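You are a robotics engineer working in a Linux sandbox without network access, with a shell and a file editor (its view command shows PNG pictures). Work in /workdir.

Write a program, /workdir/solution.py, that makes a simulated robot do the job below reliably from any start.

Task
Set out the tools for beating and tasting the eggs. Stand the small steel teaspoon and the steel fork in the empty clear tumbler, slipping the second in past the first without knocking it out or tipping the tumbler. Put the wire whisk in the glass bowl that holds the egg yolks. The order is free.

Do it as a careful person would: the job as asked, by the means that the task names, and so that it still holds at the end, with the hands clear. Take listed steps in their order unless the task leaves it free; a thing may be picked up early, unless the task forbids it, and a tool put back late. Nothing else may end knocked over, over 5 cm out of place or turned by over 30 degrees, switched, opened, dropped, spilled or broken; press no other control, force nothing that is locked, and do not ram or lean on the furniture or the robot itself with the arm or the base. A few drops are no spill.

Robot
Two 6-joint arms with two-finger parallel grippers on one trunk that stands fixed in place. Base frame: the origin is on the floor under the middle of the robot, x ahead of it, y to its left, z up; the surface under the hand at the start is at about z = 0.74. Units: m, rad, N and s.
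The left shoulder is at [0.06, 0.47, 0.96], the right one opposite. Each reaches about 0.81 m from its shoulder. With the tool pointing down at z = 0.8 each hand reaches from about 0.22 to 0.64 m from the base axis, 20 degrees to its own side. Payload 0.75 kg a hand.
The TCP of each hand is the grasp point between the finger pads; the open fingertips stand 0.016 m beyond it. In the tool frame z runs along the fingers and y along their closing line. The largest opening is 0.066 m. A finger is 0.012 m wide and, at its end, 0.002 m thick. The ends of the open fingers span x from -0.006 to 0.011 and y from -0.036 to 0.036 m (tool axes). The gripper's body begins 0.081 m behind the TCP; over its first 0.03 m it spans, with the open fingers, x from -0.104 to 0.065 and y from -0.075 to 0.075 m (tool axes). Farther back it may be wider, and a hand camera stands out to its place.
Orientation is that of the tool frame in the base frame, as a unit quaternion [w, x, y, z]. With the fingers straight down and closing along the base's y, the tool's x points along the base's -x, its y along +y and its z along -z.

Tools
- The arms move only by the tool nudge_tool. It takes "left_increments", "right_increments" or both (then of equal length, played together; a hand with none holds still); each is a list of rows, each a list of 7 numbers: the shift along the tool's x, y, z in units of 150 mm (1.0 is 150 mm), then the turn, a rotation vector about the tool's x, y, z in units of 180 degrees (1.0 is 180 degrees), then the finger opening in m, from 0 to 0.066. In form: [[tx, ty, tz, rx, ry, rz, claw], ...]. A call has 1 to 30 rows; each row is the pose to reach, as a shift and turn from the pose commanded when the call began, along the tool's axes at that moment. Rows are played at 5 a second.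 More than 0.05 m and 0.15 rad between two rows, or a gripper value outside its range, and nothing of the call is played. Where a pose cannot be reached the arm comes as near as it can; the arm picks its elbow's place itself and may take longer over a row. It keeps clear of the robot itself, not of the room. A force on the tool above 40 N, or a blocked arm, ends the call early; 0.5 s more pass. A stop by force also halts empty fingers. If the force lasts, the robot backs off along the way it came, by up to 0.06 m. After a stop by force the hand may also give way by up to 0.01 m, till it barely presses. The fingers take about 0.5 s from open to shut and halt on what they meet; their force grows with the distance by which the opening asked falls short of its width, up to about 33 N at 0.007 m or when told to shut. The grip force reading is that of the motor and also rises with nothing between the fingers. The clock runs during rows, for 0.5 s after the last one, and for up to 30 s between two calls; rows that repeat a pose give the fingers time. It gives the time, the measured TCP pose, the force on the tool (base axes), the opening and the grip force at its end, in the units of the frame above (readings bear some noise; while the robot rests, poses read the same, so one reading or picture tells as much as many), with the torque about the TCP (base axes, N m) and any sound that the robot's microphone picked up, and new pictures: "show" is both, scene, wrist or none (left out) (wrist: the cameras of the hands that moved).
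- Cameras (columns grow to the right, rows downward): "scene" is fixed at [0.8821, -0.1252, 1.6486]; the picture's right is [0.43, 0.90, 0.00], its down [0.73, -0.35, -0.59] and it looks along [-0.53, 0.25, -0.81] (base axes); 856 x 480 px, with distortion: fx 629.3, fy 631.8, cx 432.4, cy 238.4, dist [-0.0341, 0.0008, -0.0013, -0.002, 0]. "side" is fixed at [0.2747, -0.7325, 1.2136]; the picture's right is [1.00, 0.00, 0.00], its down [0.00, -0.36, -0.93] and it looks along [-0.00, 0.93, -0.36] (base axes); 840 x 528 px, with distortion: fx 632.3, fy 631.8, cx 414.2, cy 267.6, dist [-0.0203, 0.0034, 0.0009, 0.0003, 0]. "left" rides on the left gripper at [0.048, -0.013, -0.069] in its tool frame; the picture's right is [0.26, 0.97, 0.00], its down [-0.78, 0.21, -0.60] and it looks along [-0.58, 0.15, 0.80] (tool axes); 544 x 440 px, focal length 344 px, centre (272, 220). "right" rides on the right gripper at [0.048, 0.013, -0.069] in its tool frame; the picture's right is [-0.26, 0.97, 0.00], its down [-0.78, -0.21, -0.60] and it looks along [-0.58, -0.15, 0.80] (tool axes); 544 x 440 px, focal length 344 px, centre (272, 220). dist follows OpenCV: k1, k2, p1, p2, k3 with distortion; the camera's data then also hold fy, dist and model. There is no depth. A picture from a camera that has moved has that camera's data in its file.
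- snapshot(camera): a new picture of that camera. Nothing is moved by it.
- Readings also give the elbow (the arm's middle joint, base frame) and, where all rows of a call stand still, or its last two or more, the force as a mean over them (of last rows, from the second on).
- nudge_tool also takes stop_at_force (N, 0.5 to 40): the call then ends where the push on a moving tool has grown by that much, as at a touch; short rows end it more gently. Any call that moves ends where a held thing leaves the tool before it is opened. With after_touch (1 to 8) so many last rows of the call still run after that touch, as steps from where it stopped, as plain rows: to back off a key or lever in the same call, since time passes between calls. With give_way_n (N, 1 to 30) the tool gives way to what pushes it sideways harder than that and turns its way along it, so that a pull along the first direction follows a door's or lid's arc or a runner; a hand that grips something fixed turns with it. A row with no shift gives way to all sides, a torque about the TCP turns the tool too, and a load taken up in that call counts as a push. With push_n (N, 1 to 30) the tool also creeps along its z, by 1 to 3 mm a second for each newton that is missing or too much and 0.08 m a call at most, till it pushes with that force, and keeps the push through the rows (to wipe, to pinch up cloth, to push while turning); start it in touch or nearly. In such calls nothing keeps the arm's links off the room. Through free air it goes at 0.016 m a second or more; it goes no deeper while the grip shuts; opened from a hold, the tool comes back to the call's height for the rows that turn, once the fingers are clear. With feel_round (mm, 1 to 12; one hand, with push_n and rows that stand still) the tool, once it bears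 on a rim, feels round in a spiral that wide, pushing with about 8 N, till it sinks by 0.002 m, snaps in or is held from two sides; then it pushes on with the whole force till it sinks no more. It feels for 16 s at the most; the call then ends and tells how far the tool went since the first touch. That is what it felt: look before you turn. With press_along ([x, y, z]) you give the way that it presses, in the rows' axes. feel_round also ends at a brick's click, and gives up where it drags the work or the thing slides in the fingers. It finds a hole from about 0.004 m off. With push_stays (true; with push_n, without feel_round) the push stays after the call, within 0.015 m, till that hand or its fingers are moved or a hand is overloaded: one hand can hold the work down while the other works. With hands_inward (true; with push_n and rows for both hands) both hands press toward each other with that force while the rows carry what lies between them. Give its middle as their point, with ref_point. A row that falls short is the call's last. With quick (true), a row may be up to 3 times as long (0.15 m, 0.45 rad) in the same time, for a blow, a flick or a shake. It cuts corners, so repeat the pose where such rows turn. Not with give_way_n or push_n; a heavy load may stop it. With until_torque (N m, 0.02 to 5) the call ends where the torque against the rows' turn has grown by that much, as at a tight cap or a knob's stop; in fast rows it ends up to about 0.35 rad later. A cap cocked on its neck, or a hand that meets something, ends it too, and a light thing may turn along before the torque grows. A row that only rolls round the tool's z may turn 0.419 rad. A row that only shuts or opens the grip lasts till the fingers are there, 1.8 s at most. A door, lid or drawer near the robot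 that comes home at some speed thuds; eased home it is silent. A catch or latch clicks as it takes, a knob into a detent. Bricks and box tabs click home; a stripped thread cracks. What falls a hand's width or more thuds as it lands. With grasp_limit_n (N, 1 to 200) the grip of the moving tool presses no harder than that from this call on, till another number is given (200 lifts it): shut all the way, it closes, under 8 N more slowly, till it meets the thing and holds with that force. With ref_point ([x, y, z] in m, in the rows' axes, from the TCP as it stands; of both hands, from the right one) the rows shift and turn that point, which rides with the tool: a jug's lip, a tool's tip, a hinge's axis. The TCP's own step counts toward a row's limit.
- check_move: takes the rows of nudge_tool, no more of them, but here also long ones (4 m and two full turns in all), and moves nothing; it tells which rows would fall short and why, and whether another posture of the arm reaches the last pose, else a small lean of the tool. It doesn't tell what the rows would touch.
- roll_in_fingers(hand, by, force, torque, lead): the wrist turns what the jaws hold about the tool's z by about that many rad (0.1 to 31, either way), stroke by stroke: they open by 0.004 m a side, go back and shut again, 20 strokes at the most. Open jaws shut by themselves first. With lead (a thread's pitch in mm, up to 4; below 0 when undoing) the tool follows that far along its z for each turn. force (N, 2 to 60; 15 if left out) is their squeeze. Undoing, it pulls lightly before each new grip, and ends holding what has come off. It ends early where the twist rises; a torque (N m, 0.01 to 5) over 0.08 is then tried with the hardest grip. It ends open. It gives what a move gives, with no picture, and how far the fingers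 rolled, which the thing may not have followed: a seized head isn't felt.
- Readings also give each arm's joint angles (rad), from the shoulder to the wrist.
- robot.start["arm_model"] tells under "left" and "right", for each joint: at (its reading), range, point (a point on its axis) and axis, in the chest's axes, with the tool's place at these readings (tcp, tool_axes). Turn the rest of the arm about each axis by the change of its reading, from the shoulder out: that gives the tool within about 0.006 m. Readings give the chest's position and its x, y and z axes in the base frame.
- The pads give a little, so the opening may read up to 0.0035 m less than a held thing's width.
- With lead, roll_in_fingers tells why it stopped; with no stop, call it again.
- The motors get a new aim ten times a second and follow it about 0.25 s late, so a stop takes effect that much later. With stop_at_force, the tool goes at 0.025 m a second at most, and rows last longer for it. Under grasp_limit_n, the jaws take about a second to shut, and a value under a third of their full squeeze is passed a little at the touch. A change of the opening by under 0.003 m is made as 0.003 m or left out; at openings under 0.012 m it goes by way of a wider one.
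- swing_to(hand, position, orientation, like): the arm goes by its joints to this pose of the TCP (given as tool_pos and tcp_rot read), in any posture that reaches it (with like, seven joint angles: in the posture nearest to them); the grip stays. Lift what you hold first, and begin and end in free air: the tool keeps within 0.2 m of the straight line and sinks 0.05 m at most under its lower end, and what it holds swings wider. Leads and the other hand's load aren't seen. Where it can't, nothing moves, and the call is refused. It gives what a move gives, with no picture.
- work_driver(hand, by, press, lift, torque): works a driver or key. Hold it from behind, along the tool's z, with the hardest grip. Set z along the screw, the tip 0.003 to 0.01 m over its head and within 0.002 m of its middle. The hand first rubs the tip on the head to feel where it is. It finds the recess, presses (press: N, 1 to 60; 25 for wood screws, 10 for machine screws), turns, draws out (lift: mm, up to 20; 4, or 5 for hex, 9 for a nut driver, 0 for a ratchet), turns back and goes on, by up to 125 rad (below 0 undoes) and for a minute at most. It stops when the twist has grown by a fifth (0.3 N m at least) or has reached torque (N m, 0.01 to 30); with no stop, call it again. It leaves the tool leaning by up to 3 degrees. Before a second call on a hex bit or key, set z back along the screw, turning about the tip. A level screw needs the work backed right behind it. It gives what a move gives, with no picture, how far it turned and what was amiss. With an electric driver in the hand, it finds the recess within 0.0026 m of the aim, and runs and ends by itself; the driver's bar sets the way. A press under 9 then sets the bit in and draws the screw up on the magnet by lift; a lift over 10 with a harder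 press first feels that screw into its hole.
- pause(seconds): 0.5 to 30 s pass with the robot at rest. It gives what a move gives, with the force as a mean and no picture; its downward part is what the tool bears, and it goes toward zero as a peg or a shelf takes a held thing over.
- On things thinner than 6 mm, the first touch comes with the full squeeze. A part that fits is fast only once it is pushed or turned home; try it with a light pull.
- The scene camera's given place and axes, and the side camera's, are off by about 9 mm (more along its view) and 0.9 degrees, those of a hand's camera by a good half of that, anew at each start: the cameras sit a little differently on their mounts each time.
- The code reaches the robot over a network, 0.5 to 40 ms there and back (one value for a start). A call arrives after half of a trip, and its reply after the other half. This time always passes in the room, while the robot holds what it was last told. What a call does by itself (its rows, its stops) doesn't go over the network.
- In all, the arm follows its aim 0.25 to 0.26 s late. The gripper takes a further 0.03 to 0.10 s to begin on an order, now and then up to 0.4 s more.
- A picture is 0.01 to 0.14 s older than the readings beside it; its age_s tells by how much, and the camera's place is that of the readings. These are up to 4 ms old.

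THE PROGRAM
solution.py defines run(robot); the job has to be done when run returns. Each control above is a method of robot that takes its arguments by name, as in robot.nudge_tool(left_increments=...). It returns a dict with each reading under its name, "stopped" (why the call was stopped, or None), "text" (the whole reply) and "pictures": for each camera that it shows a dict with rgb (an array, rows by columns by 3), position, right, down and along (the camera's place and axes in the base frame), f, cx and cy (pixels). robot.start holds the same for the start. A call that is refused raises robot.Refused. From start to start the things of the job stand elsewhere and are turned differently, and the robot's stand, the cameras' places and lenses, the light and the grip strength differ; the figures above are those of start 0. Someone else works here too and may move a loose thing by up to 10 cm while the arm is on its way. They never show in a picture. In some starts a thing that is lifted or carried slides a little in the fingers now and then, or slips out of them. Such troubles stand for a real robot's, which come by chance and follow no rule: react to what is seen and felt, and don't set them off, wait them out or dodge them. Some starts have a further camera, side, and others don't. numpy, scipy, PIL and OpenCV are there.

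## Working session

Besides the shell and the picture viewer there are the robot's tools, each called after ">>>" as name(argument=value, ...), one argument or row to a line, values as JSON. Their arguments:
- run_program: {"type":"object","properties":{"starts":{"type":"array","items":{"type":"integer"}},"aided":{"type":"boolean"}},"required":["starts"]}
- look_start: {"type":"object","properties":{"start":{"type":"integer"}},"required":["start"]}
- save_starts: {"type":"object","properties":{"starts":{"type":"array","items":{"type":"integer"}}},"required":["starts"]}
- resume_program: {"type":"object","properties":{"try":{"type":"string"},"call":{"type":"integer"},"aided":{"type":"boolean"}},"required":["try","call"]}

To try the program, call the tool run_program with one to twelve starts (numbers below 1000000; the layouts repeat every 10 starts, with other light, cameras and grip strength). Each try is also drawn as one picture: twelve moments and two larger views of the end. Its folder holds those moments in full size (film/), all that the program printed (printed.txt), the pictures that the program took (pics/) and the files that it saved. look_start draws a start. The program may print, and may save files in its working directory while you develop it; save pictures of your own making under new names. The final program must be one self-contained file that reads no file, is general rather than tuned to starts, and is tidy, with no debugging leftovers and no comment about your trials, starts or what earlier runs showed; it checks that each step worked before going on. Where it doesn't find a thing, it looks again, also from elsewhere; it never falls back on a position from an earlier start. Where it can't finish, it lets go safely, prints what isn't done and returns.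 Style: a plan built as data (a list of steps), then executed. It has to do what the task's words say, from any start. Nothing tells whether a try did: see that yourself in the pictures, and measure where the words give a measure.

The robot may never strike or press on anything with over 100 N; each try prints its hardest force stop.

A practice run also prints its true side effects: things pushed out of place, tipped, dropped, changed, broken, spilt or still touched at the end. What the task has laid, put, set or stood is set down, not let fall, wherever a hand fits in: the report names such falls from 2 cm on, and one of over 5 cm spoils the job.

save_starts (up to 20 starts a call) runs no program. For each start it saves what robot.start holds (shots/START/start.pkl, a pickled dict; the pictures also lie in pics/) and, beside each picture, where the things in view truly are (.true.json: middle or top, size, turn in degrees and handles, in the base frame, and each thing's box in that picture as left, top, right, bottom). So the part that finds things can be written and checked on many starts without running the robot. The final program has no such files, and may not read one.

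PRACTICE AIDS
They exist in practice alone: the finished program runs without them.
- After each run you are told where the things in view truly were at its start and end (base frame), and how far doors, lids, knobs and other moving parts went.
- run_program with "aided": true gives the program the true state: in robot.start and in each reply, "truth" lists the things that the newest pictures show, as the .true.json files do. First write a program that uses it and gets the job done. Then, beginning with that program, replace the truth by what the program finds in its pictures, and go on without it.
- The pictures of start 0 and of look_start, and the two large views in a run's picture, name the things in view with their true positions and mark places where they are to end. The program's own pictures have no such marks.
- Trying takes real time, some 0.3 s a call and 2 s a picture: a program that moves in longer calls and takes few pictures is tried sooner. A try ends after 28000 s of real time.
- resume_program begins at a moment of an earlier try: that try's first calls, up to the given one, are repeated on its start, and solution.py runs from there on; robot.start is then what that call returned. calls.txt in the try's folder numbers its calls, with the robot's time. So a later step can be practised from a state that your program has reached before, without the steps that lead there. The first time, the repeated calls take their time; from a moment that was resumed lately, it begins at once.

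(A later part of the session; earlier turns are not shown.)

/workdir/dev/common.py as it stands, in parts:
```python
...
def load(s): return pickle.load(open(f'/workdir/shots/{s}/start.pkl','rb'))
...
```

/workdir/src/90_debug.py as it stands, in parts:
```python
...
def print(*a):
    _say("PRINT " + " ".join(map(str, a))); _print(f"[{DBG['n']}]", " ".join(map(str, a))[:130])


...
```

View /workdir/runs/031_start114/film.png

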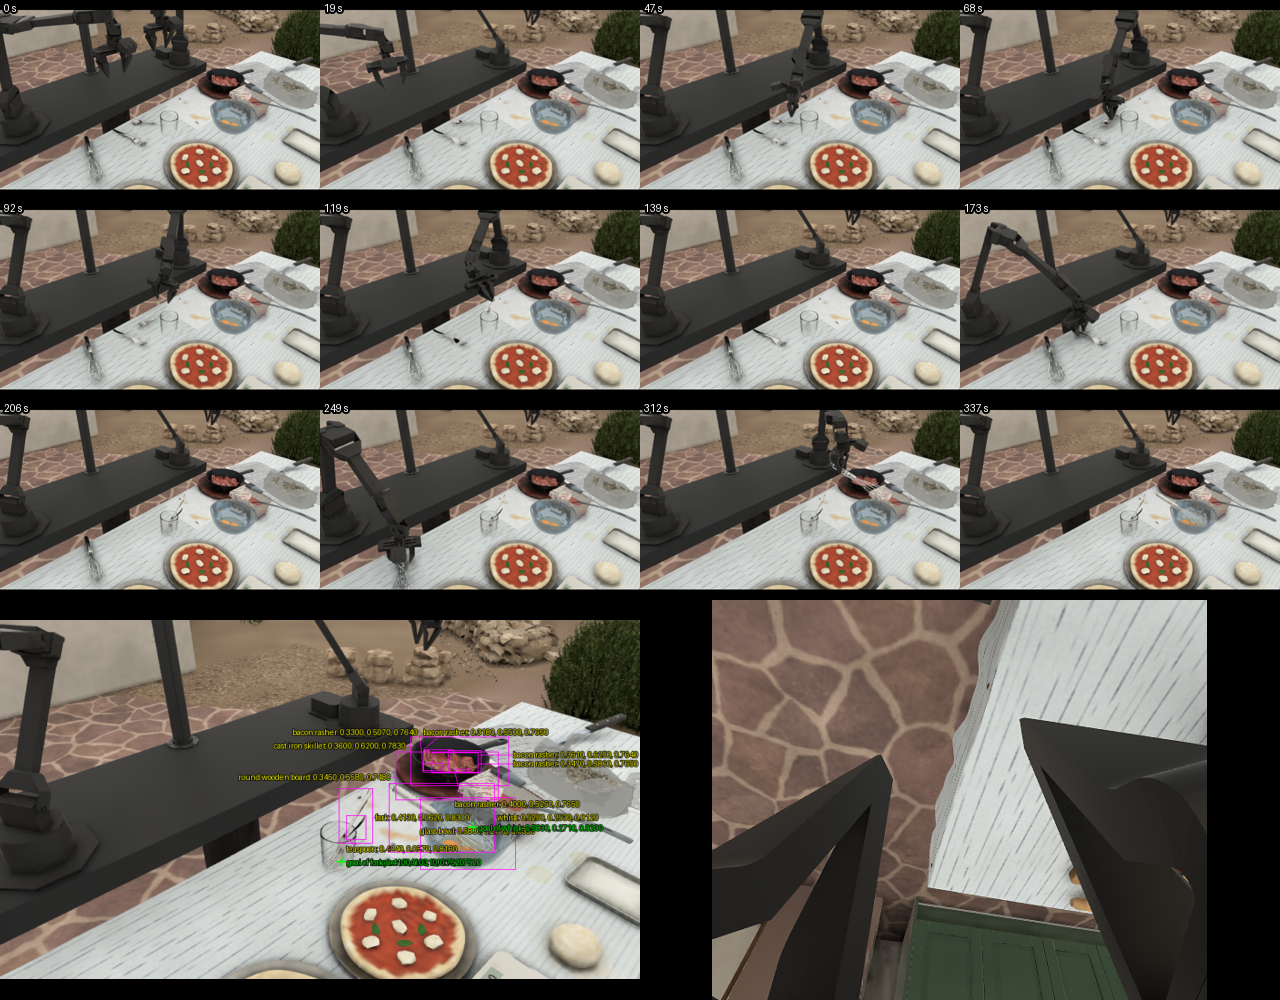

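```bash
cd /workdir && ls runs/031_start114 runs/031_start114/film; ls runs/031_start114/pics | tail -12; cat dev/mont.py; cat dev/sub.py
```

```text
runs/031_start114:
calls.txt
film
film.png
pics
printed.txt
solution.py

runs/031_start114/film:
00_0s.png
01_19s.png
02_47s.png
03_68s.png
04_92s.png
05_119s.png
06_139s.png
07_173s.png
08_206s.png
09_249s.png
10_312s.png
11_337s.png
260_left.json
260_left.png
261_scene.json
261_scene.png
262_left.json
262_left.png
265_left.json
265_left.png
266_scene.json
266_scene.png
274_left.json
274_left.png
import sys, cv2, numpy as np
run=sys.argv[1]; names=sys.argv[3:]; cols=int(sys.argv[2])
ims=[]
for n in names:
    im=cv2.imread(f'runs/{run}/pics/{n}.png')
    if 'scene' in n: im=cv2.resize(im[130:370,340:637],(544,440),interpolation=cv2.INTER_CUBIC)
    im=cv2.resize(im,(408,330),interpolation=cv2.INTER_AREA)
    cv2.putText(im,n,(5,18),0,0.6,(0,255,255),2); ims.append(im)
while len(ims)%cols: ims.append(np.zeros_like(ims[0]))
cv2.imwrite('pics/m1.png',np.vstack([np.hstack(ims[i:i+cols]) for i in range(0,len(ims),cols)]))
def sub(f,a,b):
    s=open('/workdir/src/'+f).read(); assert s.count(a)==1,(f,a,s.count(a)); open('/workdir/src/'+f,'w').write(s.replace(a,b))
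```

View /workdir/runs/031_start114/pics/274_left.png

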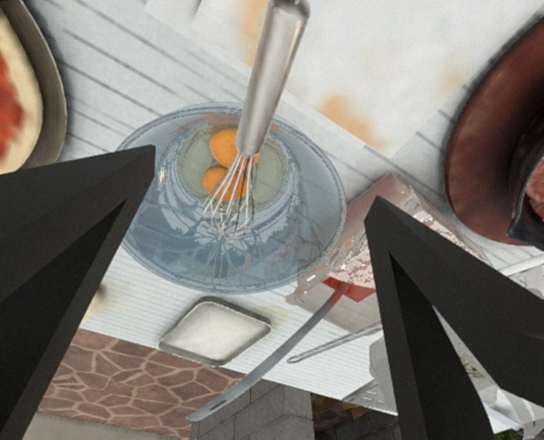

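```bash
cd /workdir && python3 -c "
import cv2, numpy as np, glob
ims=[]
for s in range(110,120):
    f=sorted(glob.glob(f'runs/031_start{s}/film/*.png'))[-1]
    im=cv2.imread(f); 
    h,w=im.shape[:2]
    im=im[int(h*0.3):int(h*0.95), int(w*0.3):int(w*0.9)]
    im=cv2.resize(im,(520,316),interpolation=cv2.INTER_CUBIC)
    cv2.putText(im,str(s),(5,20),0,0.7,(0,255,255),2); ims.append(im)
while len(ims)%3: ims.append(np.zeros_like(ims[0]))
cv2.imwrite('pics/ends031.png',np.vstack([np.hstack(ims[i:i+3]) for i in range(0,len(ims),3)]))
print(h,w)"
```

```text
400 640
```

View /workdir/pics/ends031.png

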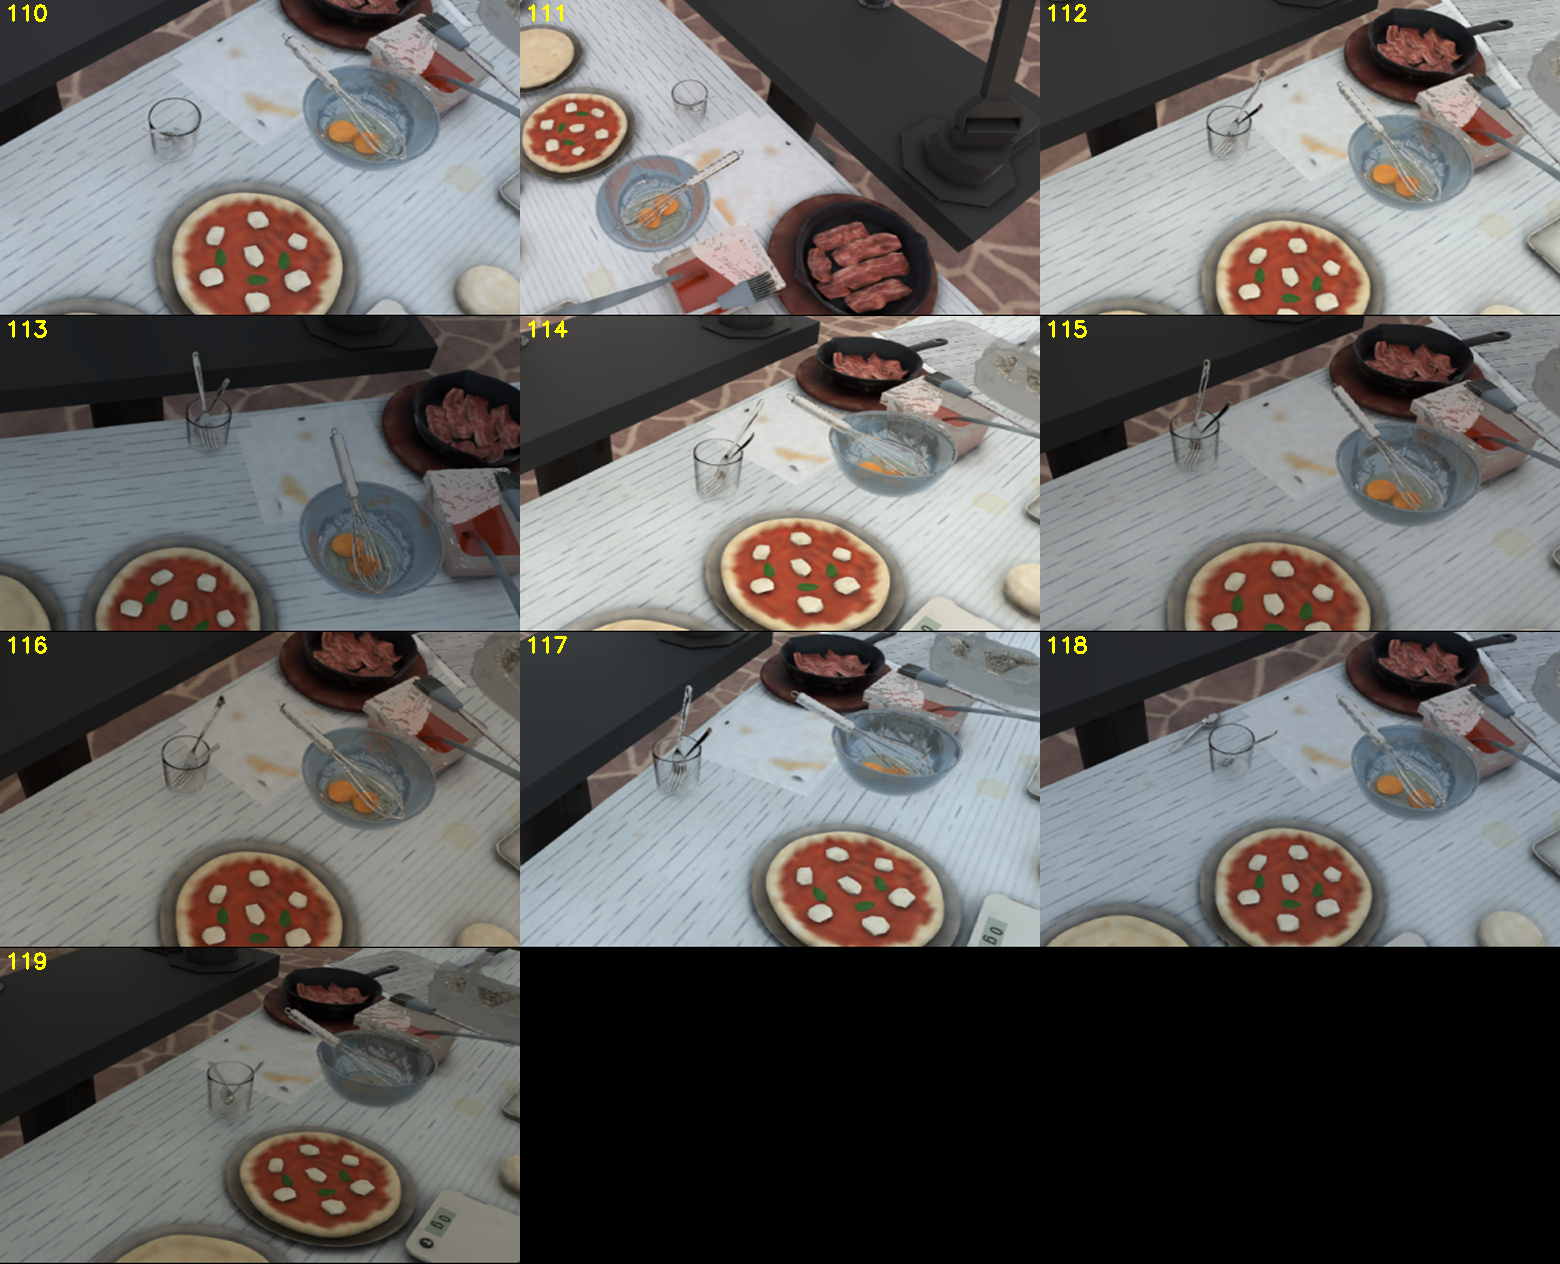

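```bash
cd /workdir && cat runs/031_start118/printed.txt; head -5 runs/031_start118/calls.txt | cut -c1-400; wc -l runs/031_start118/calls.txt; ls runs | tail -30; cat src/90_debug.py
```

```text
teaspoon: it is not clear what the tumbler holds
teaspoon: the teaspoon is no longer there
teaspoon: the teaspoon is no longer there
teaspoon: the teaspoon does not lie as expected
teaspoon: the teaspoon does not lie as expected
teaspoon: no hand gets at the teaspoon
teaspoon: no hand gets at the teaspoon
teaspoon: the teaspoon does not lie as expected
teaspoon: the left arm was stopped: stopped in row 5 (left hand): the held thing left the tool; the commanded pose is now the measured one
teaspoon: the teaspoon sits badly in the fingers
teaspoon: the teaspoon sits badly in the fingers
teaspoon: the teaspoon sits badly in the fingers
Not done: the teaspoon was not seen in the tumbler.
1 0.9 s swing_to
2 1.6 s swing_to
3 6.4 s nudge_tool
4 12.1 s nudge_tool
5 12.1 s snapshot
521 runs/031_start118/calls.txt
027_start62
027_start63
027_start64
027_start65
027_start67
027_start68
027_start69
028_start100
028_start101
028_start102
028_start103
028_start104
028_start105
028_start106
028_start107
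028_start108
028_start109
029_start102
030_start102
031_start110
031_start111
031_start112
031_start113
031_start114
031_start115
031_start116
031_start117
031_start118
031_start119
032_start118

# ======== DEV ONLY ========
import pickle, time, traceback
np.set_printoptions(precision=3, suppress=True, linewidth=200)
DBG = dict(n=0, t=0.0, truth={}, shots=[], stack=[], job=None, calls=[], log=[])


def _f(x):
    if isinstance(x, Pose):
        if x.p.ndim > 1: return "poses"
        return f"<{x.p} yaw{np.degrees(bearing(x.R[:, 0])):.0f} sl{np.degrees(np.arcsin(x.R[2, 0])):.0f}>"
    if isinstance(x, (Utensil, Vessel, Arm)): return x.name
    if isinstance(x, Grip): return f"G({x.arm.name} {x.thing.name} s={x.along:.3f} a={np.degrees(x.pitch):.0f} r={np.degrees(x.roll):.0f} k={np.degrees(x.skew):.0f})"
    if isinstance(x, Entry): return f"E(az{np.degrees(bearing(x.rest.R[:, 0])):.0f})"
    if isinstance(x, View): return "V"
    if isinstance(x, set): return '{' + ','.join(_f(v) for v in x) + '}'
    if isinstance(x, dict): return "{" + ", ".join(f"{_f(k)}:{_f(v)}" for k, v in x.items()) + "}"
    if isinstance(x, (list, tuple)): return "(" + ", ".join(_f(v) for v in x[:4]) + ")"
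    if isinstance(x, (float, np.floating)): return f"{x:.3f}"
    if isinstance(x, np.ndarray): return str(x.ravel()[:6])
    return str(x)[:60]


def _say(s):
    DBG['log'].append(f"[{DBG['n']} {DBG['t']:.0f}s] " + " " * len(DBG['stack']) + s)


_print = print
def print(*a):
    _say("PRINT " + " ".join(map(str, a))); _print(f"[{DBG['n']}]", " ".join(map(str, a))[:130])


def _trace(owner, name, enter=False):
    fn = owner[name] if isinstance(owner, dict) else getattr(owner, name, None)
    if fn is None: return
    def wrapper(*a, **k):
        args = ", ".join(_f(v) for v in a if not isinstance(v, (Job, Table, View)))
        if enter:
            _say(f"{name}({args})"); DBG['stack'].append(name)
        t0 = time.process_time()
        try:
            r = fn(*a, **k)
        finally:
            if enter: DBG['stack'].pop()
        if not enter: _say(f"{name}({args[:70]}) -> {_f(r)} [{time.process_time() - t0:.1f}s]")
        elif r is not None: _say(f"{name} -> {_f(r)}")
        return r
    if isinstance(owner, dict): owner[name] = wrapper
    else: setattr(owner, name, wrapper)


class _Robot:
    def __init__(s, robot):
        s._r = robot; s.start = robot.start; s.Refused = robot.Refused; s._note(robot.start, None)
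    def _note(s, r, what):
        DBG['t'] = r.get('time', DBG['t'])
        t = r.get('truth')
        if isinstance(t, dict): t = t.get('things', t)
        for x in t or []:
            if 'centre' in x and x['name'] in ('teaspoon', 'fork', 'whisk', 'tumbler', 'glass bowl'):
                old = DBG['truth'].get(x['name'])
                if old is None or np.linalg.norm(np.subtract(old['centre'], x['centre'])) > 0.0025 or abs(old.get('tilt', 0) - x.get('tilt', 0)) > 2:
                    _say(f"   TRUE {x['name']} {x['centre']} yaw {x.get('yaw')} tilt {x.get('tilt')}" + (f" slope {np.degrees(np.arcsin(unit(np.subtract(x['handles'][0], x['centre']))[2])):.0f}" if x.get('handles') else ''))
                    DBG['truth'][x['name']] = x
        DBG['calls'].append(dict(n=DBG['n'], stack=list(DBG['stack']), **{k: v for k, v in r.items() if k not in ('pictures', 'truth', 'text', 'arm_model')}))
        if any(w in r.get('text', '') for w in ('sound', 'heard', 'thud', 'microphone')):
            _say("   SOUND " + " | ".join(l for l in r['text'].splitlines() if any(w in l for w in ('sound', 'heard', 'thud', 'microphone')))[:200])
        job = DBG['job']
        for cam, pic in (r.get('pictures') or {}).items():
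            arm = {a.name: a for a in job.arms}.get(cam) if job else None
            load = job.load if job else None
            DBG['shots'].append(dict(n=DBG['n'], cam=cam, pic={k: v for k, v in pic.items() if k != 'rgb'}, stack=list(DBG['stack']),
                p=r.get(f'{cam}_tool_pos'), q=r.get(f'{cam}_tcp_rot'), w=r.get(f'{cam}_grip_width'), mount=arm.mount if arm else None,
                load=load and (load.arm.name, load.thing.name, load.along, load.pitch), truth=dict(DBG['truth']),
                rim=job and job.rim, offset=job and job.table.offset, poses=job and {k.name: (v.p, v.R) for k, v in job.table.poses.items()}))
    def __getattr__(s, name):
        fn = getattr(s._r, name)
        def call(**k):
            r = fn(**k); DBG['n'] += 1; s._note(r, name)
            if r.get('stopped'): _say(f"   STOPPED {r['stopped']}")
            if 'out of reach' in r.get('text', ''): _say('   SHORT ' + [l for l in r['text'].splitlines() if 'out of reach' in l][0][:200])
            return r
        return call


def _arm_trace(name):
    fn = getattr(Arm, name)
    def wrapper(self, *a, **k):
        r = fn(self, *a, **k)
        extra = f" err {(self.pose.p - a[0].p) * 1000} {np.degrees(self.pose.angle_to(a[0])):.1f}deg" if name == 'steer' else f" {_f(a)}"
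        _say(f"{self.name}.{name} p={self.pose.p} lag={((self.pose.p - self.aim.p) * 1000).round()} w={self.opening} F={DBG['calls'][-1].get(self.name + '_ft_force')}{extra}")
        return r
    setattr(Arm, name, wrapper)


for _n in ('steer', 'touch_down', 'set_fingers', 'fix_aim'): _arm_trace(_n)
for _n in ('identify', 'refit', 'find_vessel', 'shows_yolks', 'rim_past_fingers', 'find_leaning'):
    if _n in globals(): _trace(globals(), _n)
_trace(View, 'mount_error'); _trace(Grip, 'held_at')
for _n in ('direct', 'stopover'): _trace(Table, _n)
_al = Table.align
def _align(self, thing, pose):
    r = _al(self, thing, pose); _say(f"align {thing.name} {r} offset {(self.offset * 1000).round()}"); return r
Table.align = _align
_be = Table.best_entry
def _best_entry(self, grip, vessel):
    r = _be(self, grip, vessel)
    if DBG['stack'][-1:] == ['sight']: _say(f"best_entry -> {_f(r)}")
    return r
Table.best_entry = _best_entry
for _n in ('survey', 'look_at', 'grasp', 'set_down', 'sight', 'bring', 'lower', 'release', 'attempt', 'travel'): _trace(Job, _n, True)
_init = Job.__init__
def _job_init(self, robot):
    _init(self, robot); DBG['job'] = self
Job.__init__ = _job_init
_run = run
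def run(robot):
    try:
        _run(_Robot(robot))
    except Exception:
        _print(traceback.format_exc()[-900:])
    finally:
        pickle.dump(dict(shots=DBG['shots'], calls=DBG['calls']), open('data.pkl', 'wb'))
        open('trace.txt', 'w').write("\n".join(DBG['log']) + "\n")
        _print(f"END calls={DBG['n']} t={DBG['t']:.0f} cpu={time.process_time():.0f}")
```

```bash
cd /workdir && cat src/20_vision.py
```

```text
# ---------------------------------------------------------------- seeing

RANDOM = np.random.default_rng(0)
WORKTOP = np.array([[0.18, -0.60], [0.75, 0.50]])
# The least match that counts as a find. The whisk's wires are faint from afar, so less still hints at it.
FAIR, FAINT = 0.6, 0.45
CIRCLE = heading(np.linspace(0, 2 * np.pi, 48, endpoint=False))
# A finger's edges as its own camera sees them: tool x, y outward from the pad, z.
FINGER_EDGE = np.array([[0.016, 0.024, -0.035], [0.005, 0.0015, 0.016],
                        [-0.005, 0.0, 0.016], [-0.022, 0.005, -0.035]])


def climb(score, guess, spread, tries=300, rounds=8):
    """Maximise score over rows of parameters by drawing ever closer round the best rows."""
    best, step = np.atleast_2d(guess), np.array(spread, float)
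    for _ in range(rounds):
        drawn = best[RANDOM.integers(len(best), size=tries)] + RANDOM.normal(size=(tries, len(step))) * step
        drawn[:len(best)] = best
        value = score(drawn)
        best = drawn[np.argsort(-value)[:12]]
        step = 0.35 * (step + np.minimum(best.std(0), step))
    middle = best.mean(0)
    at_middle = score(middle[None])[0]
    return (middle, at_middle) if at_middle > value.max() - 0.02 else (best[0], value.max())


def table_grid(area, step, height=TABLE):
    x, y = np.meshgrid(*(np.arange(a, b, step) for a, b in zip(*area)), indexing="ij")
    return np.stack([x, y, np.full_like(x, height)], -1)


def around(point, reach):
    return point[:2] + np.array([[-reach], [reach]])


def blur(image, sigma):
    return cv2.GaussianBlur(np.float32(image), (0, 0), sigma)


class View:
    """One picture with its camera, moved by `shift`. A hand's picture comes with its tool's pose and opening."""

    def __init__(self, picture, shift=np.zeros(3), tool=None, opening=None):
        self.eye = picture["position"] + shift
        axes = np.stack([picture["right"], picture["down"], picture["along"]], 1)
        self.R = Rotation.from_matrix(axes).as_matrix()
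        self.focal = np.array([picture["f"], picture.get("fy", picture["f"])])
        self.centre = np.array([picture["cx"], picture["cy"]]) - 0.5
        self.lens = picture.get("dist")
        light = np.log(picture["rgb"].astype(np.float32) + 8)
        self.grey = light.mean(2)
        self.warmth = blur(light[..., 0] - light[..., 1:].mean(2), 0.8)
        self.yellow = light[..., 1] - light[..., 2]
        self.busy = np.minimum(blur(abs(blur(self.grey, 0.6) - blur(self.grey, 2)), 1.5) / 0.05, 1)
        self.clear = np.ones_like(self.grey)
        self.tool, self.opening = tool, opening
        if tool is not None:
            self.hide_fingers()
        self.learn_table()

    def project(self, points):
        q = (points - self.eye) @ self.R
        uv = np.clip(q[..., :2] / np.maximum(q[..., 2:], 0.005), -2, 2)
        if self.lens is not None:
            k1, k2, p1, p2, k3 = self.lens
            r2 = (uv * uv).sum(-1, keepdims=True)
            skew = uv[..., :1] * p2 + uv[..., 1:] * p1
            uv = uv * (1 + r2 * (k1 + r2 * (k2 + r2 * k3)) + 2 * skew) + r2 * [p2, p1]
        return uv * self.focal + self.centre

    def sample(self, image, uv):
        flat = uv.reshape(-1, 2).astype(np.float32)
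        rows = np.resize(flat, (len(flat) // 1000 + 1, 1000, 2))
        return cv2.remap(image, rows, None, cv2.INTER_LINEAR).ravel()[:len(flat)].reshape(uv.shape[:-1])

    def pixel(self, points):
        """What one pixel spans at these places."""
        return np.linalg.norm(points - self.eye, axis=-1) / self.focal[0]

    def at_height(self, point, height):
        """The place at that height on the ray through the point."""
        return self.eye + (point - self.eye) * (height - self.eye[2]) / (point[2] - self.eye[2])

    def finger_edges(self, shift=np.zeros(3)):
        corners = [(FINGER_EDGE + [0, self.opening / 2, 0]) * [1, side, 1] for side in (-1, 1)]
        return self.project(self.tool.place(np.array(corners) - shift[..., None, None, :]))

    def hide_fingers(self):
        for a, b, c, d in self.finger_edges():
            outer, inner = b + 2000 * unit(a - b), c + 2000 * unit(d - c)
            wedge = np.array([outer, b, c, inner, outer + inner - b]).astype(np.int32)
            cv2.fillPoly(self.clear, [wedge], 0)
            cv2.polylines(self.clear, [wedge], True, 0, 5)

    def outlines(self, thing, poses, margin):
        """The utensil's outline in the picture at each pose, widened by so many pixels."""
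        middle, step, half = (part[:, :SECTIONS] for part in sections(self, thing, poses))
        out = step * half[..., None] + margin * unit(step)
        return np.int32(np.round(np.concatenate([middle + out, (middle - out)[:, ::-1]], 1)))

    def hide(self, thing, pose, margin):
        """Leave the steel of this utensil, and so many metres round it, out of later searches."""
        outline = self.outlines(thing, stack([pose]), 0)
        cv2.fillPoly(self.plain, outline, 0)
        cv2.polylines(self.plain, outline, True, 0, int(2 * margin / self.pixel(pose.p)) + 1)

    def mount_error(self):
        """How far the camera sits from its given place, told by the dark fingers' edges."""
        grey = blur(self.grey, 1.5)
        part = np.linspace([0.6, 0.2, 0.02], [0.98, 0.8, 0.4], 8).T[..., None]

        def contrast(shifts):
            edge = self.finger_edges(shifts)
            way = np.diff(edge, axis=2)[..., None, :]
            spots = edge[:, :, :-1, None] + way * part
            out = unit(way)[..., ::-1] * np.array([[1, -1], [-1, 1]])[:, None, None]
            steps = [self.sample(grey, spots + out * d) - self.sample(grey, spots - out * d) for d in (2, 6)]
            return np.clip(steps, 0, 1).mean((0, 2, 3, 4))

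        return climb(contrast, np.zeros(3), [0.004] * 3, 600)

    def learn_table(self):
        """Measure each pixel's warmth (tint) and darkness (shade) against the bare table near it."""
        spots = table_grid([(0.25, -0.55), (0.55, 0.3)], 0.004)
        uv = self.project(spots)
        shown = self.sample(self.clear, uv) > 0.99
        self.tint, self.shade, self.plain, self.bare = np.zeros((4, *self.grey.shape), np.float32)
        if shown.sum() < 50:
            return
        grey, warmth = (self.sample(image, uv[shown]) for image in (self.grey, self.warmth))
        level = np.percentile(grey, 70)
        counts, edges = np.histogram(warmth[grey > level - 0.3], np.arange(-0.6, 0.6, 0.004))
        hue = edges[np.convolve(counts, [1, 2, 3, 2, 1], "same").argmax()] + 0.002
        self.bare = np.float32((abs(blur(self.warmth, 2) - hue) < 0.015) & (self.grey > level - 0.7))
        sigma = min(40, 0.03 / self.pixel(spots[shown]).min())

        def spread(image):
            small = cv2.resize(np.float32(image), None, fx=0.25, fy=0.25, interpolation=cv2.INTER_AREA)
            return cv2.resize(blur(small, sigma / 4), image.shape[::-1])

        for width in (0.04, 0.022):
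            table = self.clear * (abs(self.warmth - hue) < width) * (self.grey > level - 0.45)
            weight = spread(table) + 0.01
            hue = (spread(table * self.warmth) + 0.01 * hue) / weight
            level = (spread(table * self.grey) + 0.01 * level) / weight
        self.tint, self.shade = np.float32(self.warmth - hue), np.float32(level - self.grey)
        self.plain = self.clear * (abs(self.tint) < 0.1)


def sections(view, thing, poses):
    """For each pose and section of a utensil: its pixel, pixels per metre across it, half its width."""
    spine = poses.place(thing.spine)
    across = unit(np.cross(poses.R[:, None, :, 0], spine - view.eye))
    share = across @ poses.R
    middle = view.project(spine)
    step = (view.project(spine + across * 0.005) - middle) / 0.005
    return middle, step, np.hypot(thing.wide * share[..., 1], thing.thick * share[..., 2])


def neck_match(view, poses):
    """1 where the picture is busy with the whisk's wires right up to its handle, and calm on the handle."""
    spine = poses.place(WHISK.point(WHISK.wires + np.outer([-1, 1], [3, 6, 10, 15, 22, 32]).ravel() / 1000))
    axis = poses.R[:, None, :, 0]
    uv = view.project(spine + unit(np.cross(axis, np.cross(view.eye - spine, axis))) * WHISK.gauge / 2)
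    wires, handle = np.split((view.sample(view.busy, uv) - 0.5) * view.sample(view.clear, uv), 2, 1)
    return (wires - handle).mean(1)


def steel_match(view, thing, poses, slack=0.0, hidden_weight=1.0):
    """How well the picture shows the utensil at each pose; 1 is a perfect match.

    Steel is warmer in hue than the table, or mirrors something much darker or brighter.
    """
    middle, step, half = sections(view, thing, poses)
    beside = half + np.maximum(0.0015, 2.2 / np.maximum(np.linalg.norm(step, axis=-1), 1)) + slack
    offsets = np.array([-beside, beside] + [half * k for k in (-0.85, -0.55, -0.25, 0.25, 0.55, 0.85)])
    uv = middle + offsets[..., None] * step
    grey, tint = view.sample(view.grey, uv), view.sample(view.tint, uv)
    seen = view.sample(view.plain, uv[:2]).min(0) > 0.99
    warm = (tint[2:] - 0.004) / np.where(thing.wiry, 0.018, 0.028)
    dark = (grey[:2].min(0) - grey[2:] - 0.2) / 0.35
    bright = (grey[2:] - grey[:2].max(0) - 0.1) / 0.3
    halves = np.clip(np.max([warm, dark, bright], 0), 0, 1).reshape(2, 3, *half.shape)
    cue = np.where(thing.wiry, halves.max(1), halves.mean(1))
    cue = 0.5 * (cue.min(0) + cue.mean(0)) - np.clip((tint[:2].max(0) - 0.015) / 0.03, 0, 1)
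    beyond_the_ends = np.clip(cue * seen, 0, 1)[:, SECTIONS + 2 * (thing is WHISK):].sum(1)
    weight = np.where(seen, 1, hidden_weight) * np.where(thing.wiry & (thing is WHISK), 0.5, 1)
    match = np.average(np.where(seen, cue, 0.35)[:, :SECTIONS], 1, weight[:, :SECTIONS]) - 0.04 * beyond_the_ends
    return 0.75 * match + 0.3 * neck_match(view, poses) if thing is WHISK else match


def handle_match(view, thing, poses, slack=0.0):
    """How well the picture shows a thick handle, as a band in the hue of steel, at each pose; 1 is a perfect match."""
    middle, step, half = (part[:, :SECTIONS][:, ~thing.wiry[:SECTIONS]] for part in sections(view, thing, poses))
    beside = half + 0.004 + slack
    uv = middle + np.array([-beside, beside] + [half * k for k in (-0.7, 0, 0.7)])[..., None] * step
    tint = view.sample(view.tint, uv)
    steel = np.clip(np.minimum(tint - 0.01, 0.16 - tint) / 0.02, 0, 1)
    seen = view.sample(view.clear, uv).min(0) > 0.99
    return np.where(seen, steel[2:].mean(0) - steel[:2].mean(0), 0.35).mean(1)


def lying(rows):
    """Poses on the table from rows of x, y, z and yaw."""
    return Pose(rows[..., :3], turn(2, rows[..., 3]))


def candidates(view, thing, seeds):
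    """The best poses of a lying utensil whose handle covers one of the seeds, as (score, pose)."""
    rows = np.array([np.c_[seeds + heading(yaw) * 0.2 * thing.length, np.full(len(seeds), yaw)]
                     for yaw in rad(np.arange(0, 360, 4))])
    scores = np.ravel([steel_match(view, thing, lying(part), 0.002) for part in rows])
    rows, found = rows.reshape(-1, 4), []
    for _ in range(6):
        row = rows[scores.argmax()]
        scores[(apart(rows, row) < 0.03) & (abs(wrap(rows[:, 3] - row[3])) < 0.4)] = -1
        row, score = climb(lambda r: steel_match(view, thing, lying(r)) - (8 * (r[:, 2] - TABLE)) ** 2,
                           row, [0.004, 0.004, 0.003, 0.04], 200, 6)
        found.append((score, lying(row)))
    return found


def refit(view, thing, pose):
    """Adjust a lying utensil's pose to a near picture; height and slope take up the arm's errors."""
    def poses(rows):
        return Pose(pose.p + rows[..., :3], turn(2, rows[..., 3]) @ pose.R @ turn(1, rows[..., 4]))

    def score(rows):
        tried = poses(rows)
        slope = tried.R[:, 2, 0]
        under_the_hand = tried.p[:, 2] + slope * ((view.tool.p - tried.p)[:, :2] * tried.R[:, :2, 0]).sum(1)
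        doubt = (20 * (under_the_hand - TABLE)) ** 2 + 2 * slope ** 2 + 40 * (rows[:, :3] ** 2).sum(1)
        return steel_match(view, thing, tried, hidden_weight=0.05) - doubt

    row, best = climb(score, np.zeros(5), [0.006, 0.006, 0.006, 0.04, 0.04], 400, 10)
    return best, poses(row)


def overlap(a, pose_a, b, pose_b):
    gaps = apart(pose_a.place(a.spine)[:, None], pose_b.place(b.spine)) - a.wide[:, None] - b.wide
    return max((gaps.min(0) < 0).mean(), (gaps.min(1) < 0).mean()) > 0.3


def identify(view, things, area):
    """The utensils that lie in the area, as {thing: (score, pose)}; no steel is counted twice."""
    spots = table_grid(area, 0.002, TABLE + 0.006)
    uv = view.project(spots)
    cue = np.maximum(view.sample(view.tint, uv) / 0.03, (view.sample(view.shade, uv) - 0.4) / 0.5)
    cue = blur(np.clip(cue, 0, 1), 0.8) * (cv2.blur(view.sample(view.plain, uv), (11, 11)) > 0.8)
    cue *= np.minimum(cv2.blur(view.sample(view.bare, uv), (21, 21)), 0.3)
    order = np.argsort(-cue[::2, ::2], axis=None)[:500]
    seeds = spots[::2, ::2].reshape(-1, 3)[order] - UP * 0.006
    choices = [[None] + [(thing, score, pose) for score, pose in candidates(view, thing, seeds)
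                         if score > (FAINT if thing is WHISK else FAIR)] for thing in things]

    def worth(choice):
        if any(overlap(a, pose_a, b, pose_b) for (a, _, pose_a), (b, _, pose_b) in combinations(choice, 2)):
            return -1
        return sum(max(score - FAIR, score / 1000) * thing.length ** 0.5 for thing, score, _ in choice)

    best = max(([c for c in choice if c] for choice in product(*choices)), key=worth)
    return {thing: (score, pose) for thing, score, pose in best}


def disc(radius):
    return cv2.getStructuringElement(cv2.MORPH_ELLIPSE, (2 * radius + 1, 2 * radius + 1))


def line_size(pixel):
    return int(np.clip(0.004 / pixel, 2, 12))


def dark_lines(view, pixel):
    """How much darker thin lines are than what lies beside them, where a pixel spans so much."""
    return cv2.morphologyEx(blur(view.grey, 0.7), cv2.MORPH_BLACKHAT, disc(line_size(pixel)))


def find_tumbler(view, area):
    """The middle of the tumbler's rim, which shows as a thin dark ring, and how sure that is."""
    spots = table_grid(area, 0.003, TABLE + TUMBLER.height).reshape(-1, 3)
    spots = spots[view.sample(np.ones_like(view.grey), view.project(spots)) > 0.5]
    if len(spots) == 0:
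        return None, 0
    pixel = np.percentile(view.pixel(spots), 30)
    size = line_size(pixel)
    line = dark_lines(view, pixel) * view.clear
    strong = np.clip(line / 0.3, 0, 1)
    wide = cv2.dilate(strong, disc(max(1, size // 2))) - blur(strong, 3 * size)
    ring = CIRCLE * (TUMBLER.radius - 0.0015)
    spots = np.concatenate([view.eye + (spots - view.eye) * k for k in (0.95, 1.0, 1.05)])
    rough = sum(view.sample(wide, view.project(spots + point)) for point in ring[::2])
    soft = blur(np.sqrt(line), max(0.7, 0.0007 / pixel))

    def rims(rows):
        middle = rows[:, :3] + unit(rows[:, :3] - view.eye) * rows[:, 3:4]
        return Pose(middle, turn(0, rows[:, 4]) @ turn(1, rows[:, 5]))

    def darkness(rows):
        return view.sample(soft, view.project(rims(rows).place(ring))).mean(1) - 0.5 * (rows[:, 4:] ** 2).sum(1)

    spread = [0.001, 0.001, 0.001, 6 * pixel, 0.03, 0.03]
    fits = [climb(darkness, np.r_[spots[k], 0, 0, 0], spread) for k in np.argsort(-rough)[:3]]
    rim = rims(max(fits, key=lambda fit: fit[1])[0][None])
    peak = cv2.dilate(line, disc(1))
    on, inside, outside = (view.sample(peak, view.project(rim.place(ring * k))) for k in (1, 0.8, 1.2))
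    return rim.p[0], ((on > 0.12) & (on > 1.5 * np.minimum(inside, outside))).mean()


def find_bowl(view, area):
    """The middle of the rim of the bluish glass bowl, and how sure that is."""
    spots = table_grid(area, 0.006, TABLE + BOWL.height)
    bluish = np.float32(view.tint < -0.045) * (view.shade < 1.2) * view.clear
    spots = spots[cv2.blur(view.sample(bluish, view.project(spots)), (29, 29)) > 0.15]
    if len(spots) == 0:
        return None, 0
    walls = np.array([CIRCLE * BOWL.radius * width - UP * BOWL.height * depth
                      for width, depth in ((1, 0), (0.88, 0.4), (0.7, 0.72))])
    tint, grey = blur(view.tint, 1), blur(view.grey, 1)

    def edge(centres, gap):
        middle = view.project(centres)[:, None]
        out = view.project(centres[:, None, None] + walls) - middle[:, None]
        out = np.take_along_axis(out, np.linalg.norm(out, axis=-1).argmax(1)[:, None, :, None], 1)[:, 0]
        uv = np.array([middle + out * (1 - gap), middle + out * (1 + gap)])
        (inner, outer), (dim, light) = view.sample(tint, uv), view.sample(grey, uv)
        cue = np.maximum((np.minimum(outer, 0.02) - inner) / 0.06, np.minimum(light - dim, 0.25) / 0.35)
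        return np.where(view.sample(view.clear, uv).min(0) > 0.99, np.clip(cue, 0, 1), 0.25).mean(1)

    def score(centres):
        return edge(centres, 0.025) + edge(centres, 0.06) - (10 * (centres[:, 2] - spots[0, 2])) ** 2

    layers = [spots + UP * rise for rise in (-0.015, 0, 0.015)]
    fits = [climb(score, layer[edge(layer, 0.09).argmax()], [0.006] * 3) for layer in layers]
    centre = max(fits, key=lambda fit: fit[1])[0]
    return centre, edge(centre[None], 0.05)[0]


def shows_yolks(view, rim):
    uv = view.project(table_grid(around(rim, 0.06), 0.003, TABLE + 0.015))
    yellow = view.sample(view.yellow - np.median(view.yellow[view.plain > 0]), uv)
    return ((yellow > 0.35) & (view.sample(view.tint, uv) > 0.45)).mean() > 0.03


def find_vessel(view, vessel, area):
    return (find_tumbler if vessel is TUMBLER else find_bowl)(view, area)


def past_the_fingers(views):
    """What shut fingers leave free of these pictures from one hand: all but the large dark parts."""
    grey = blur(np.max([view.grey for view in views], 0), 1.5)
    fingers = np.uint8(views[0].clear == 0)
    limit = (np.median(grey[fingers > 0]) + np.percentile(grey, 92)) / 2
    dark = np.uint8(grey < limit)
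    dark[:fingers.any(1).argmax() - 10] = 0
    return 1 - np.float32(cv2.dilate(cv2.morphologyEx(dark, cv2.MORPH_OPEN, disc(24)), disc(4)))


def staying_put(first, last, scale):
    """0 to 1 for the features that two pictures share; those of a held thing stay put as the hand moves."""
    agree = (first * last - 0.5 * (first - last) ** 2).sum(0)
    return np.clip(np.sqrt(np.maximum(agree, 0)) / scale - 0.3, 0, 1)


def swivelled(tool, pose, droop, aside):
    """A held utensil's pose once it has turned so far between the pads."""
    pads = tool @ Pose(np.array([0, 0, 0.012]), np.eye(3))
    return pads @ Pose(np.zeros(3), turn(1, droop) @ turn(2, aside)) @ pads.inverse() @ pose


def find_held_whisk(views, pose):
    """Adjust the held whisk's pose for how it has drooped, by the thin lines of its head."""
    wires = staying_put(*((blur(view.grey, 0.8) - blur(view.grey, 2))[None] for view in views), 0.03)
    weight, view = (wires - 0.16) * past_the_fingers(views), views[-1]

    def score(angles):
        spine = swivelled(view.tool, pose, *angles).place(WHISK.spine)[:SECTIONS]
        head = np.zeros(weight.shape, np.uint8)
        for uv, pixel, wide, wiry in zip(view.project(spine), view.pixel(spine), WHISK.wide, WHISK.wiry):
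            cv2.circle(head, np.int32(uv).tolist(), int(wide / pixel), int(wiry), -1)
        return weight[head > 0].sum() - 1000 * angles[0] ** 2

    return swivelled(view.tool, pose, *max(product(rad(np.arange(-9, 24)), rad([-2, 0, 2])), key=score))


def find_held(views, thing, pose):
    """Adjust a held utensil's pose for how it has swivelled, and slid out, between the pads."""
    if thing is WHISK:
        return find_held_whisk(views, pose)
    light = [blur(np.exp(view.grey - np.percentile(view.grey, 92)), 1) for view in views]
    edges = staying_put(*(np.array(np.gradient(image)) for image in light), 0.012)
    changed = np.clip(abs(light[0] - light[1]) / 0.06 - 0.5, 0, 1)
    dark = np.maximum(*light) < 0.25
    weight = np.float32(np.maximum(edges, 0.12 * dark) - 0.12 - 0.3 * changed) * past_the_fingers(views)
    view = views[-1]

    def poses(rows):
        return swivelled(view.tool, pose, rows[..., 3], rows[..., 4]) @ Pose(rows[..., :3], np.eye(3))

    def covered(outline):
        inside = cv2.fillPoly(np.zeros(weight.shape, np.uint8), [outline], 1)
        return cv2.mean(weight, inside)[0] * cv2.countNonZero(inside) / 2000

    def score(rows):
        doubt = ((rows * [15, 80, 60, 1.5, 5]) ** 2 + (np.minimum(rows, 0) * [200, 0, 0, 8, 0]) ** 2).sum(1)
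        return [covered(outline) for outline in view.outlines(thing, poses(rows), 3)] - doubt

    seeds = [(slid, 0, 0, swivel, 0) for slid in np.linspace(0, 0.02, 5) for swivel in rad(np.arange(-9, 36, 3))]
    row, _ = climb(score, seeds, [0.003, 0.001, 0.001, 0.03, 0.015])
    return poses(row)


def rim_past_fingers(views, rim):
    """The tumbler's rim near that place, and how sure that is, from the arc beside a held utensil.

    The last of two pictures counts; lines that are in both belong to the hand, and faint ones are
    the table's grain. Where the fingers hide the rim, the answer is None.
    """
    free, view = past_the_fingers(views), views[-1]
    before, line = (np.clip(dark_lines(v, v.pixel(rim)) / 0.9, 0, 1) for v in views)
    line = np.clip(line - before, 0, 1) * free
    ring = heading(np.linspace(0, 2 * np.pi, 96, endpoint=False)) * (TUMBLER.radius - 0.0015)

    def along(image, rims):
        return view.sample(image, view.project(rims[..., None, :] + ring))

    def score(image, rims):
        return along(image, rims).mean(1) - 30 * (((rims - rim) * [1, 1, 3]) ** 2).sum(1)

    rough, fine = (blur(line, sigma) - blur(line, 12) for sigma in (2.5, 1.5))
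    spots = table_grid(around(rim, 0.025), 0.001, rim[2]).reshape(-1, 3)
    found, _ = climb(lambda rims: score(fine, rims), spots[np.argsort(-score(rough, spots))[:12]], [0.001] * 3)
    hits = (along(cv2.dilate(line, disc(2)), found) > 0.5).sum()
    shown = along(free, np.array([rim, found])).sum(1)
    return (found, (hits + 2) / (shown.max() + 4)) if hits >= 8 or shown[0] >= 16 else None


def leaning(thing, vessel, rim, rows):
    """Poses in a vessel from rows of: x and y of the foot, x and y at the rim's height, roll."""
    level = np.zeros(rows.shape[:-1] + (1,))
    foot = rim + np.concatenate([rows[..., :2], level + vessel.floor - vessel.height], -1)
    down = foot - rim - np.concatenate([rows[..., 2:4], level + thing.thick[-5]], -1)
    R = turn(2, bearing(down)) @ turn(1, -np.arcsin(unit(down)[..., 2])) @ turn(0, rows[..., 4])
    R = R @ turn(1, np.arctan2(*(thing.point(thing.foot) - thing.point(0.11))[[2, 0]]))
    return Pose(foot - R @ thing.point(thing.foot), R)


def find_leaning(view, thing, vessel, rim, yaw):
    """How well the picture shows the utensil leaning in the vessel, and its pose; yaw is the likeliest."""
    def score(rows, slack=0.0):
        poses = leaning(thing, vessel, rim, rows)
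        foot, top = np.linalg.norm(rows[:, :2], axis=1), np.linalg.norm(rows[:, 2:4], axis=1)
        outside = np.maximum(foot - vessel.play, 0) + np.maximum(top - vessel.radius + 0.003, 0)
        turned = np.clip(abs(wrap(bearing(poses.R[..., 0]) - yaw)) - 0.3, 0, 0.7)
        if thing is WHISK:
            return handle_match(view, thing, poses, slack) - 30 * outside - turned
        return steel_match(view, thing, poses, slack, 0.3) - 30 * outside - 0.3 * turned

    seeds = np.array([np.r_[heading(a)[:2] * vessel.play * part, heading(a + b)[:2] * (0.004 - vessel.radius), roll]
                      for a, b, part, roll in product(rad(np.arange(0, 360, 6)), rad(np.arange(-60, 61, 12)),
                                                      (-0.5, 0, 0.5, 0.75, 1), (0, np.pi / 2, np.pi))])
    row, best = climb(score, seeds[np.argsort(-score(seeds, 0.002))[:12]], [0.003] * 4 + [0.3], 500)
    return best, leaning(thing, vessel, rim, row)
```

```bash
cd /workdir && cat > dev/z1.py <<'EOF'
import pickle, glob, os
rows=[]
for f in sorted(glob.glob('runs/*/data.pkl')):
    run=f.split('/')[1]
    try: d=pickle.load(open(f,'rb'))
    except Exception as e: continue
    calls=d.get('calls') if isinstance(d,dict) else None
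    if not calls: continue
    for side in ('left','right'):
        prev=None
        for i,c in enumerate(calls):
            w=c.get(f'{side}_grip_width')
            if w is None: continue
            if prev is not None and 0.0045<prev<0.0115 and 0.0008<w<0.004:
                later=[(x['n'],x[f'{side}_grip_width']) for x in calls[i:i+14:3]]
                print(run,side,c['n'],c['stack'],prev,w,later)
            prev=w
EOF
python3 dev/z1.py | cut -c1-220 | tail -40
```

```text
019_start8 right 98 ['attempt', 'lower'] 0.007 0.0014 [(98, 0.0014), (101, 0.066), (104, 0.066), (107, 0.066), (110, 0.066)]
020_start22 right 90 ['attempt', 'pick'] 0.0076 0.0015 [(90, 0.0015), (93, 0.001), (96, 0.001), (99, 0.001), (102, 0.001)]Traceback (most recent call last):
  File "/workdir/dev/z1.py", line 15, in <module>
    later=[(x['n'],x[f'{side}_grip_width']) for x in calls[i:i+14:3]]
                   ~^^^^^^^^^^^^^^^^^^^^^^
KeyError: 'right_grip_width'
```

```bash
cd /workdir && cat dev/hook118.py; ls runs/032_start118; cat runs/032_start118/printed.txt; ls runs/031_start118/pics | grep png | tr '\n' ' '
```

```text
# resume test: the fork already stands in the tumbler
GOALS = [(TEASPOON, TUMBLER), (FORK, TUMBLER)]
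ATTEMPTS = 8
_init2 = Job.__init__
def _preset(self, robot):
    robot.start["pictures"] = {n: robot.snapshot(camera=n)["pictures"][n] for n in ("left", "right")}
    _init2(self, robot)
    t = self.table
    t.note(TUMBLER, Pose(np.array([.417, .053, .83]), CROSSWISE))
    t.placed[FORK] = TUMBLER
    t.poses[FORK] = leaning(FORK, TUMBLER, t.poses[TUMBLER].p, np.array([-.02, -.007, .033, .012, 0]))
    self.sought.discard(FORK)
Job.__init__ = _preset
calls.txt
data.pkl
film
film.png
pics
printed.txt
solution.py
trace.txt
[35] teaspoon: the right arm was stopped: stopped in row 5 (right hand): the held thing left the tool; the commanded pose is now the me
[89] teaspoon: it is not clear what the tumbler holds
END calls=95 t=975 cpu=25
000_left.png 000_right.png 000_scene.png 000_side.png 007_scene.png 010_right.png 014_right.png 021_right.png 025_right.png 035_right.png 065_right.png 069_right.png 077_right.png 082_right.png 093_right.png 100_right.png 102_right.png 105_right.png 108_right.png 117_right.png 121_scene.png 125_left.png 127_left.png 130_left.png 133_left.png 137_right.png 140_right.png 143_right.png 146_scene.png 148_right.png 151_right.png 153_right.png 155_right.png 158_right.png 160_right.png 163_right.png 165_right.png 169_scene.png 171_right.png 173_right.png 176_right.png 179_left.png 182_left.png 184_left.png 187_scene.png 189_left.png 191_left.png 194_scene.png 196_left.png 202_right.png 205_right.png 210_right.png 215_right.png 224_right.png 229_right.png 232_right.png 235_right.png 238_right.png 246_right.png 250_scene.png 251_scene.png 254_right.png 256_right.png 258_right.png 261_right.png 263_right.png 265_right.png 267_right.png 269_right.png 274_left.png 276_left.png 278_left.png 280_left.png 283_scene.png 286_right.png 288_right.png 290_right.png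 292_right.png 295_right.png 297_right.png 299_right.png 301_right.png 304_left.png 307_left.png 309_left.png 311_scene.png 314_left.png 316_left.png 323_left.png 327_left.png 335_left.png 342_scene.png 344_left.png 346_left.png 352_left.png 356_left.png 366_left.png 393_right.png 396_right.png 401_right.png 405_right.png 413_right.png 419_scene.png 421_right.png 428_right.png 432_right.png 443_right.png 466_left.png 468_left.png 474_left.png 478_left.png 490_left.png 495_left.png 497_left.png 498_scene.png 500_left.png 503_left.png 504_scene.png 512_left.png 514_scene.png 517_right.png 519_right.png 524_right.png 528_right.png 537_right.png 543_scene.png 546_right.png 549_right.png 554_right.png 558_right.png 566_right.png 
```

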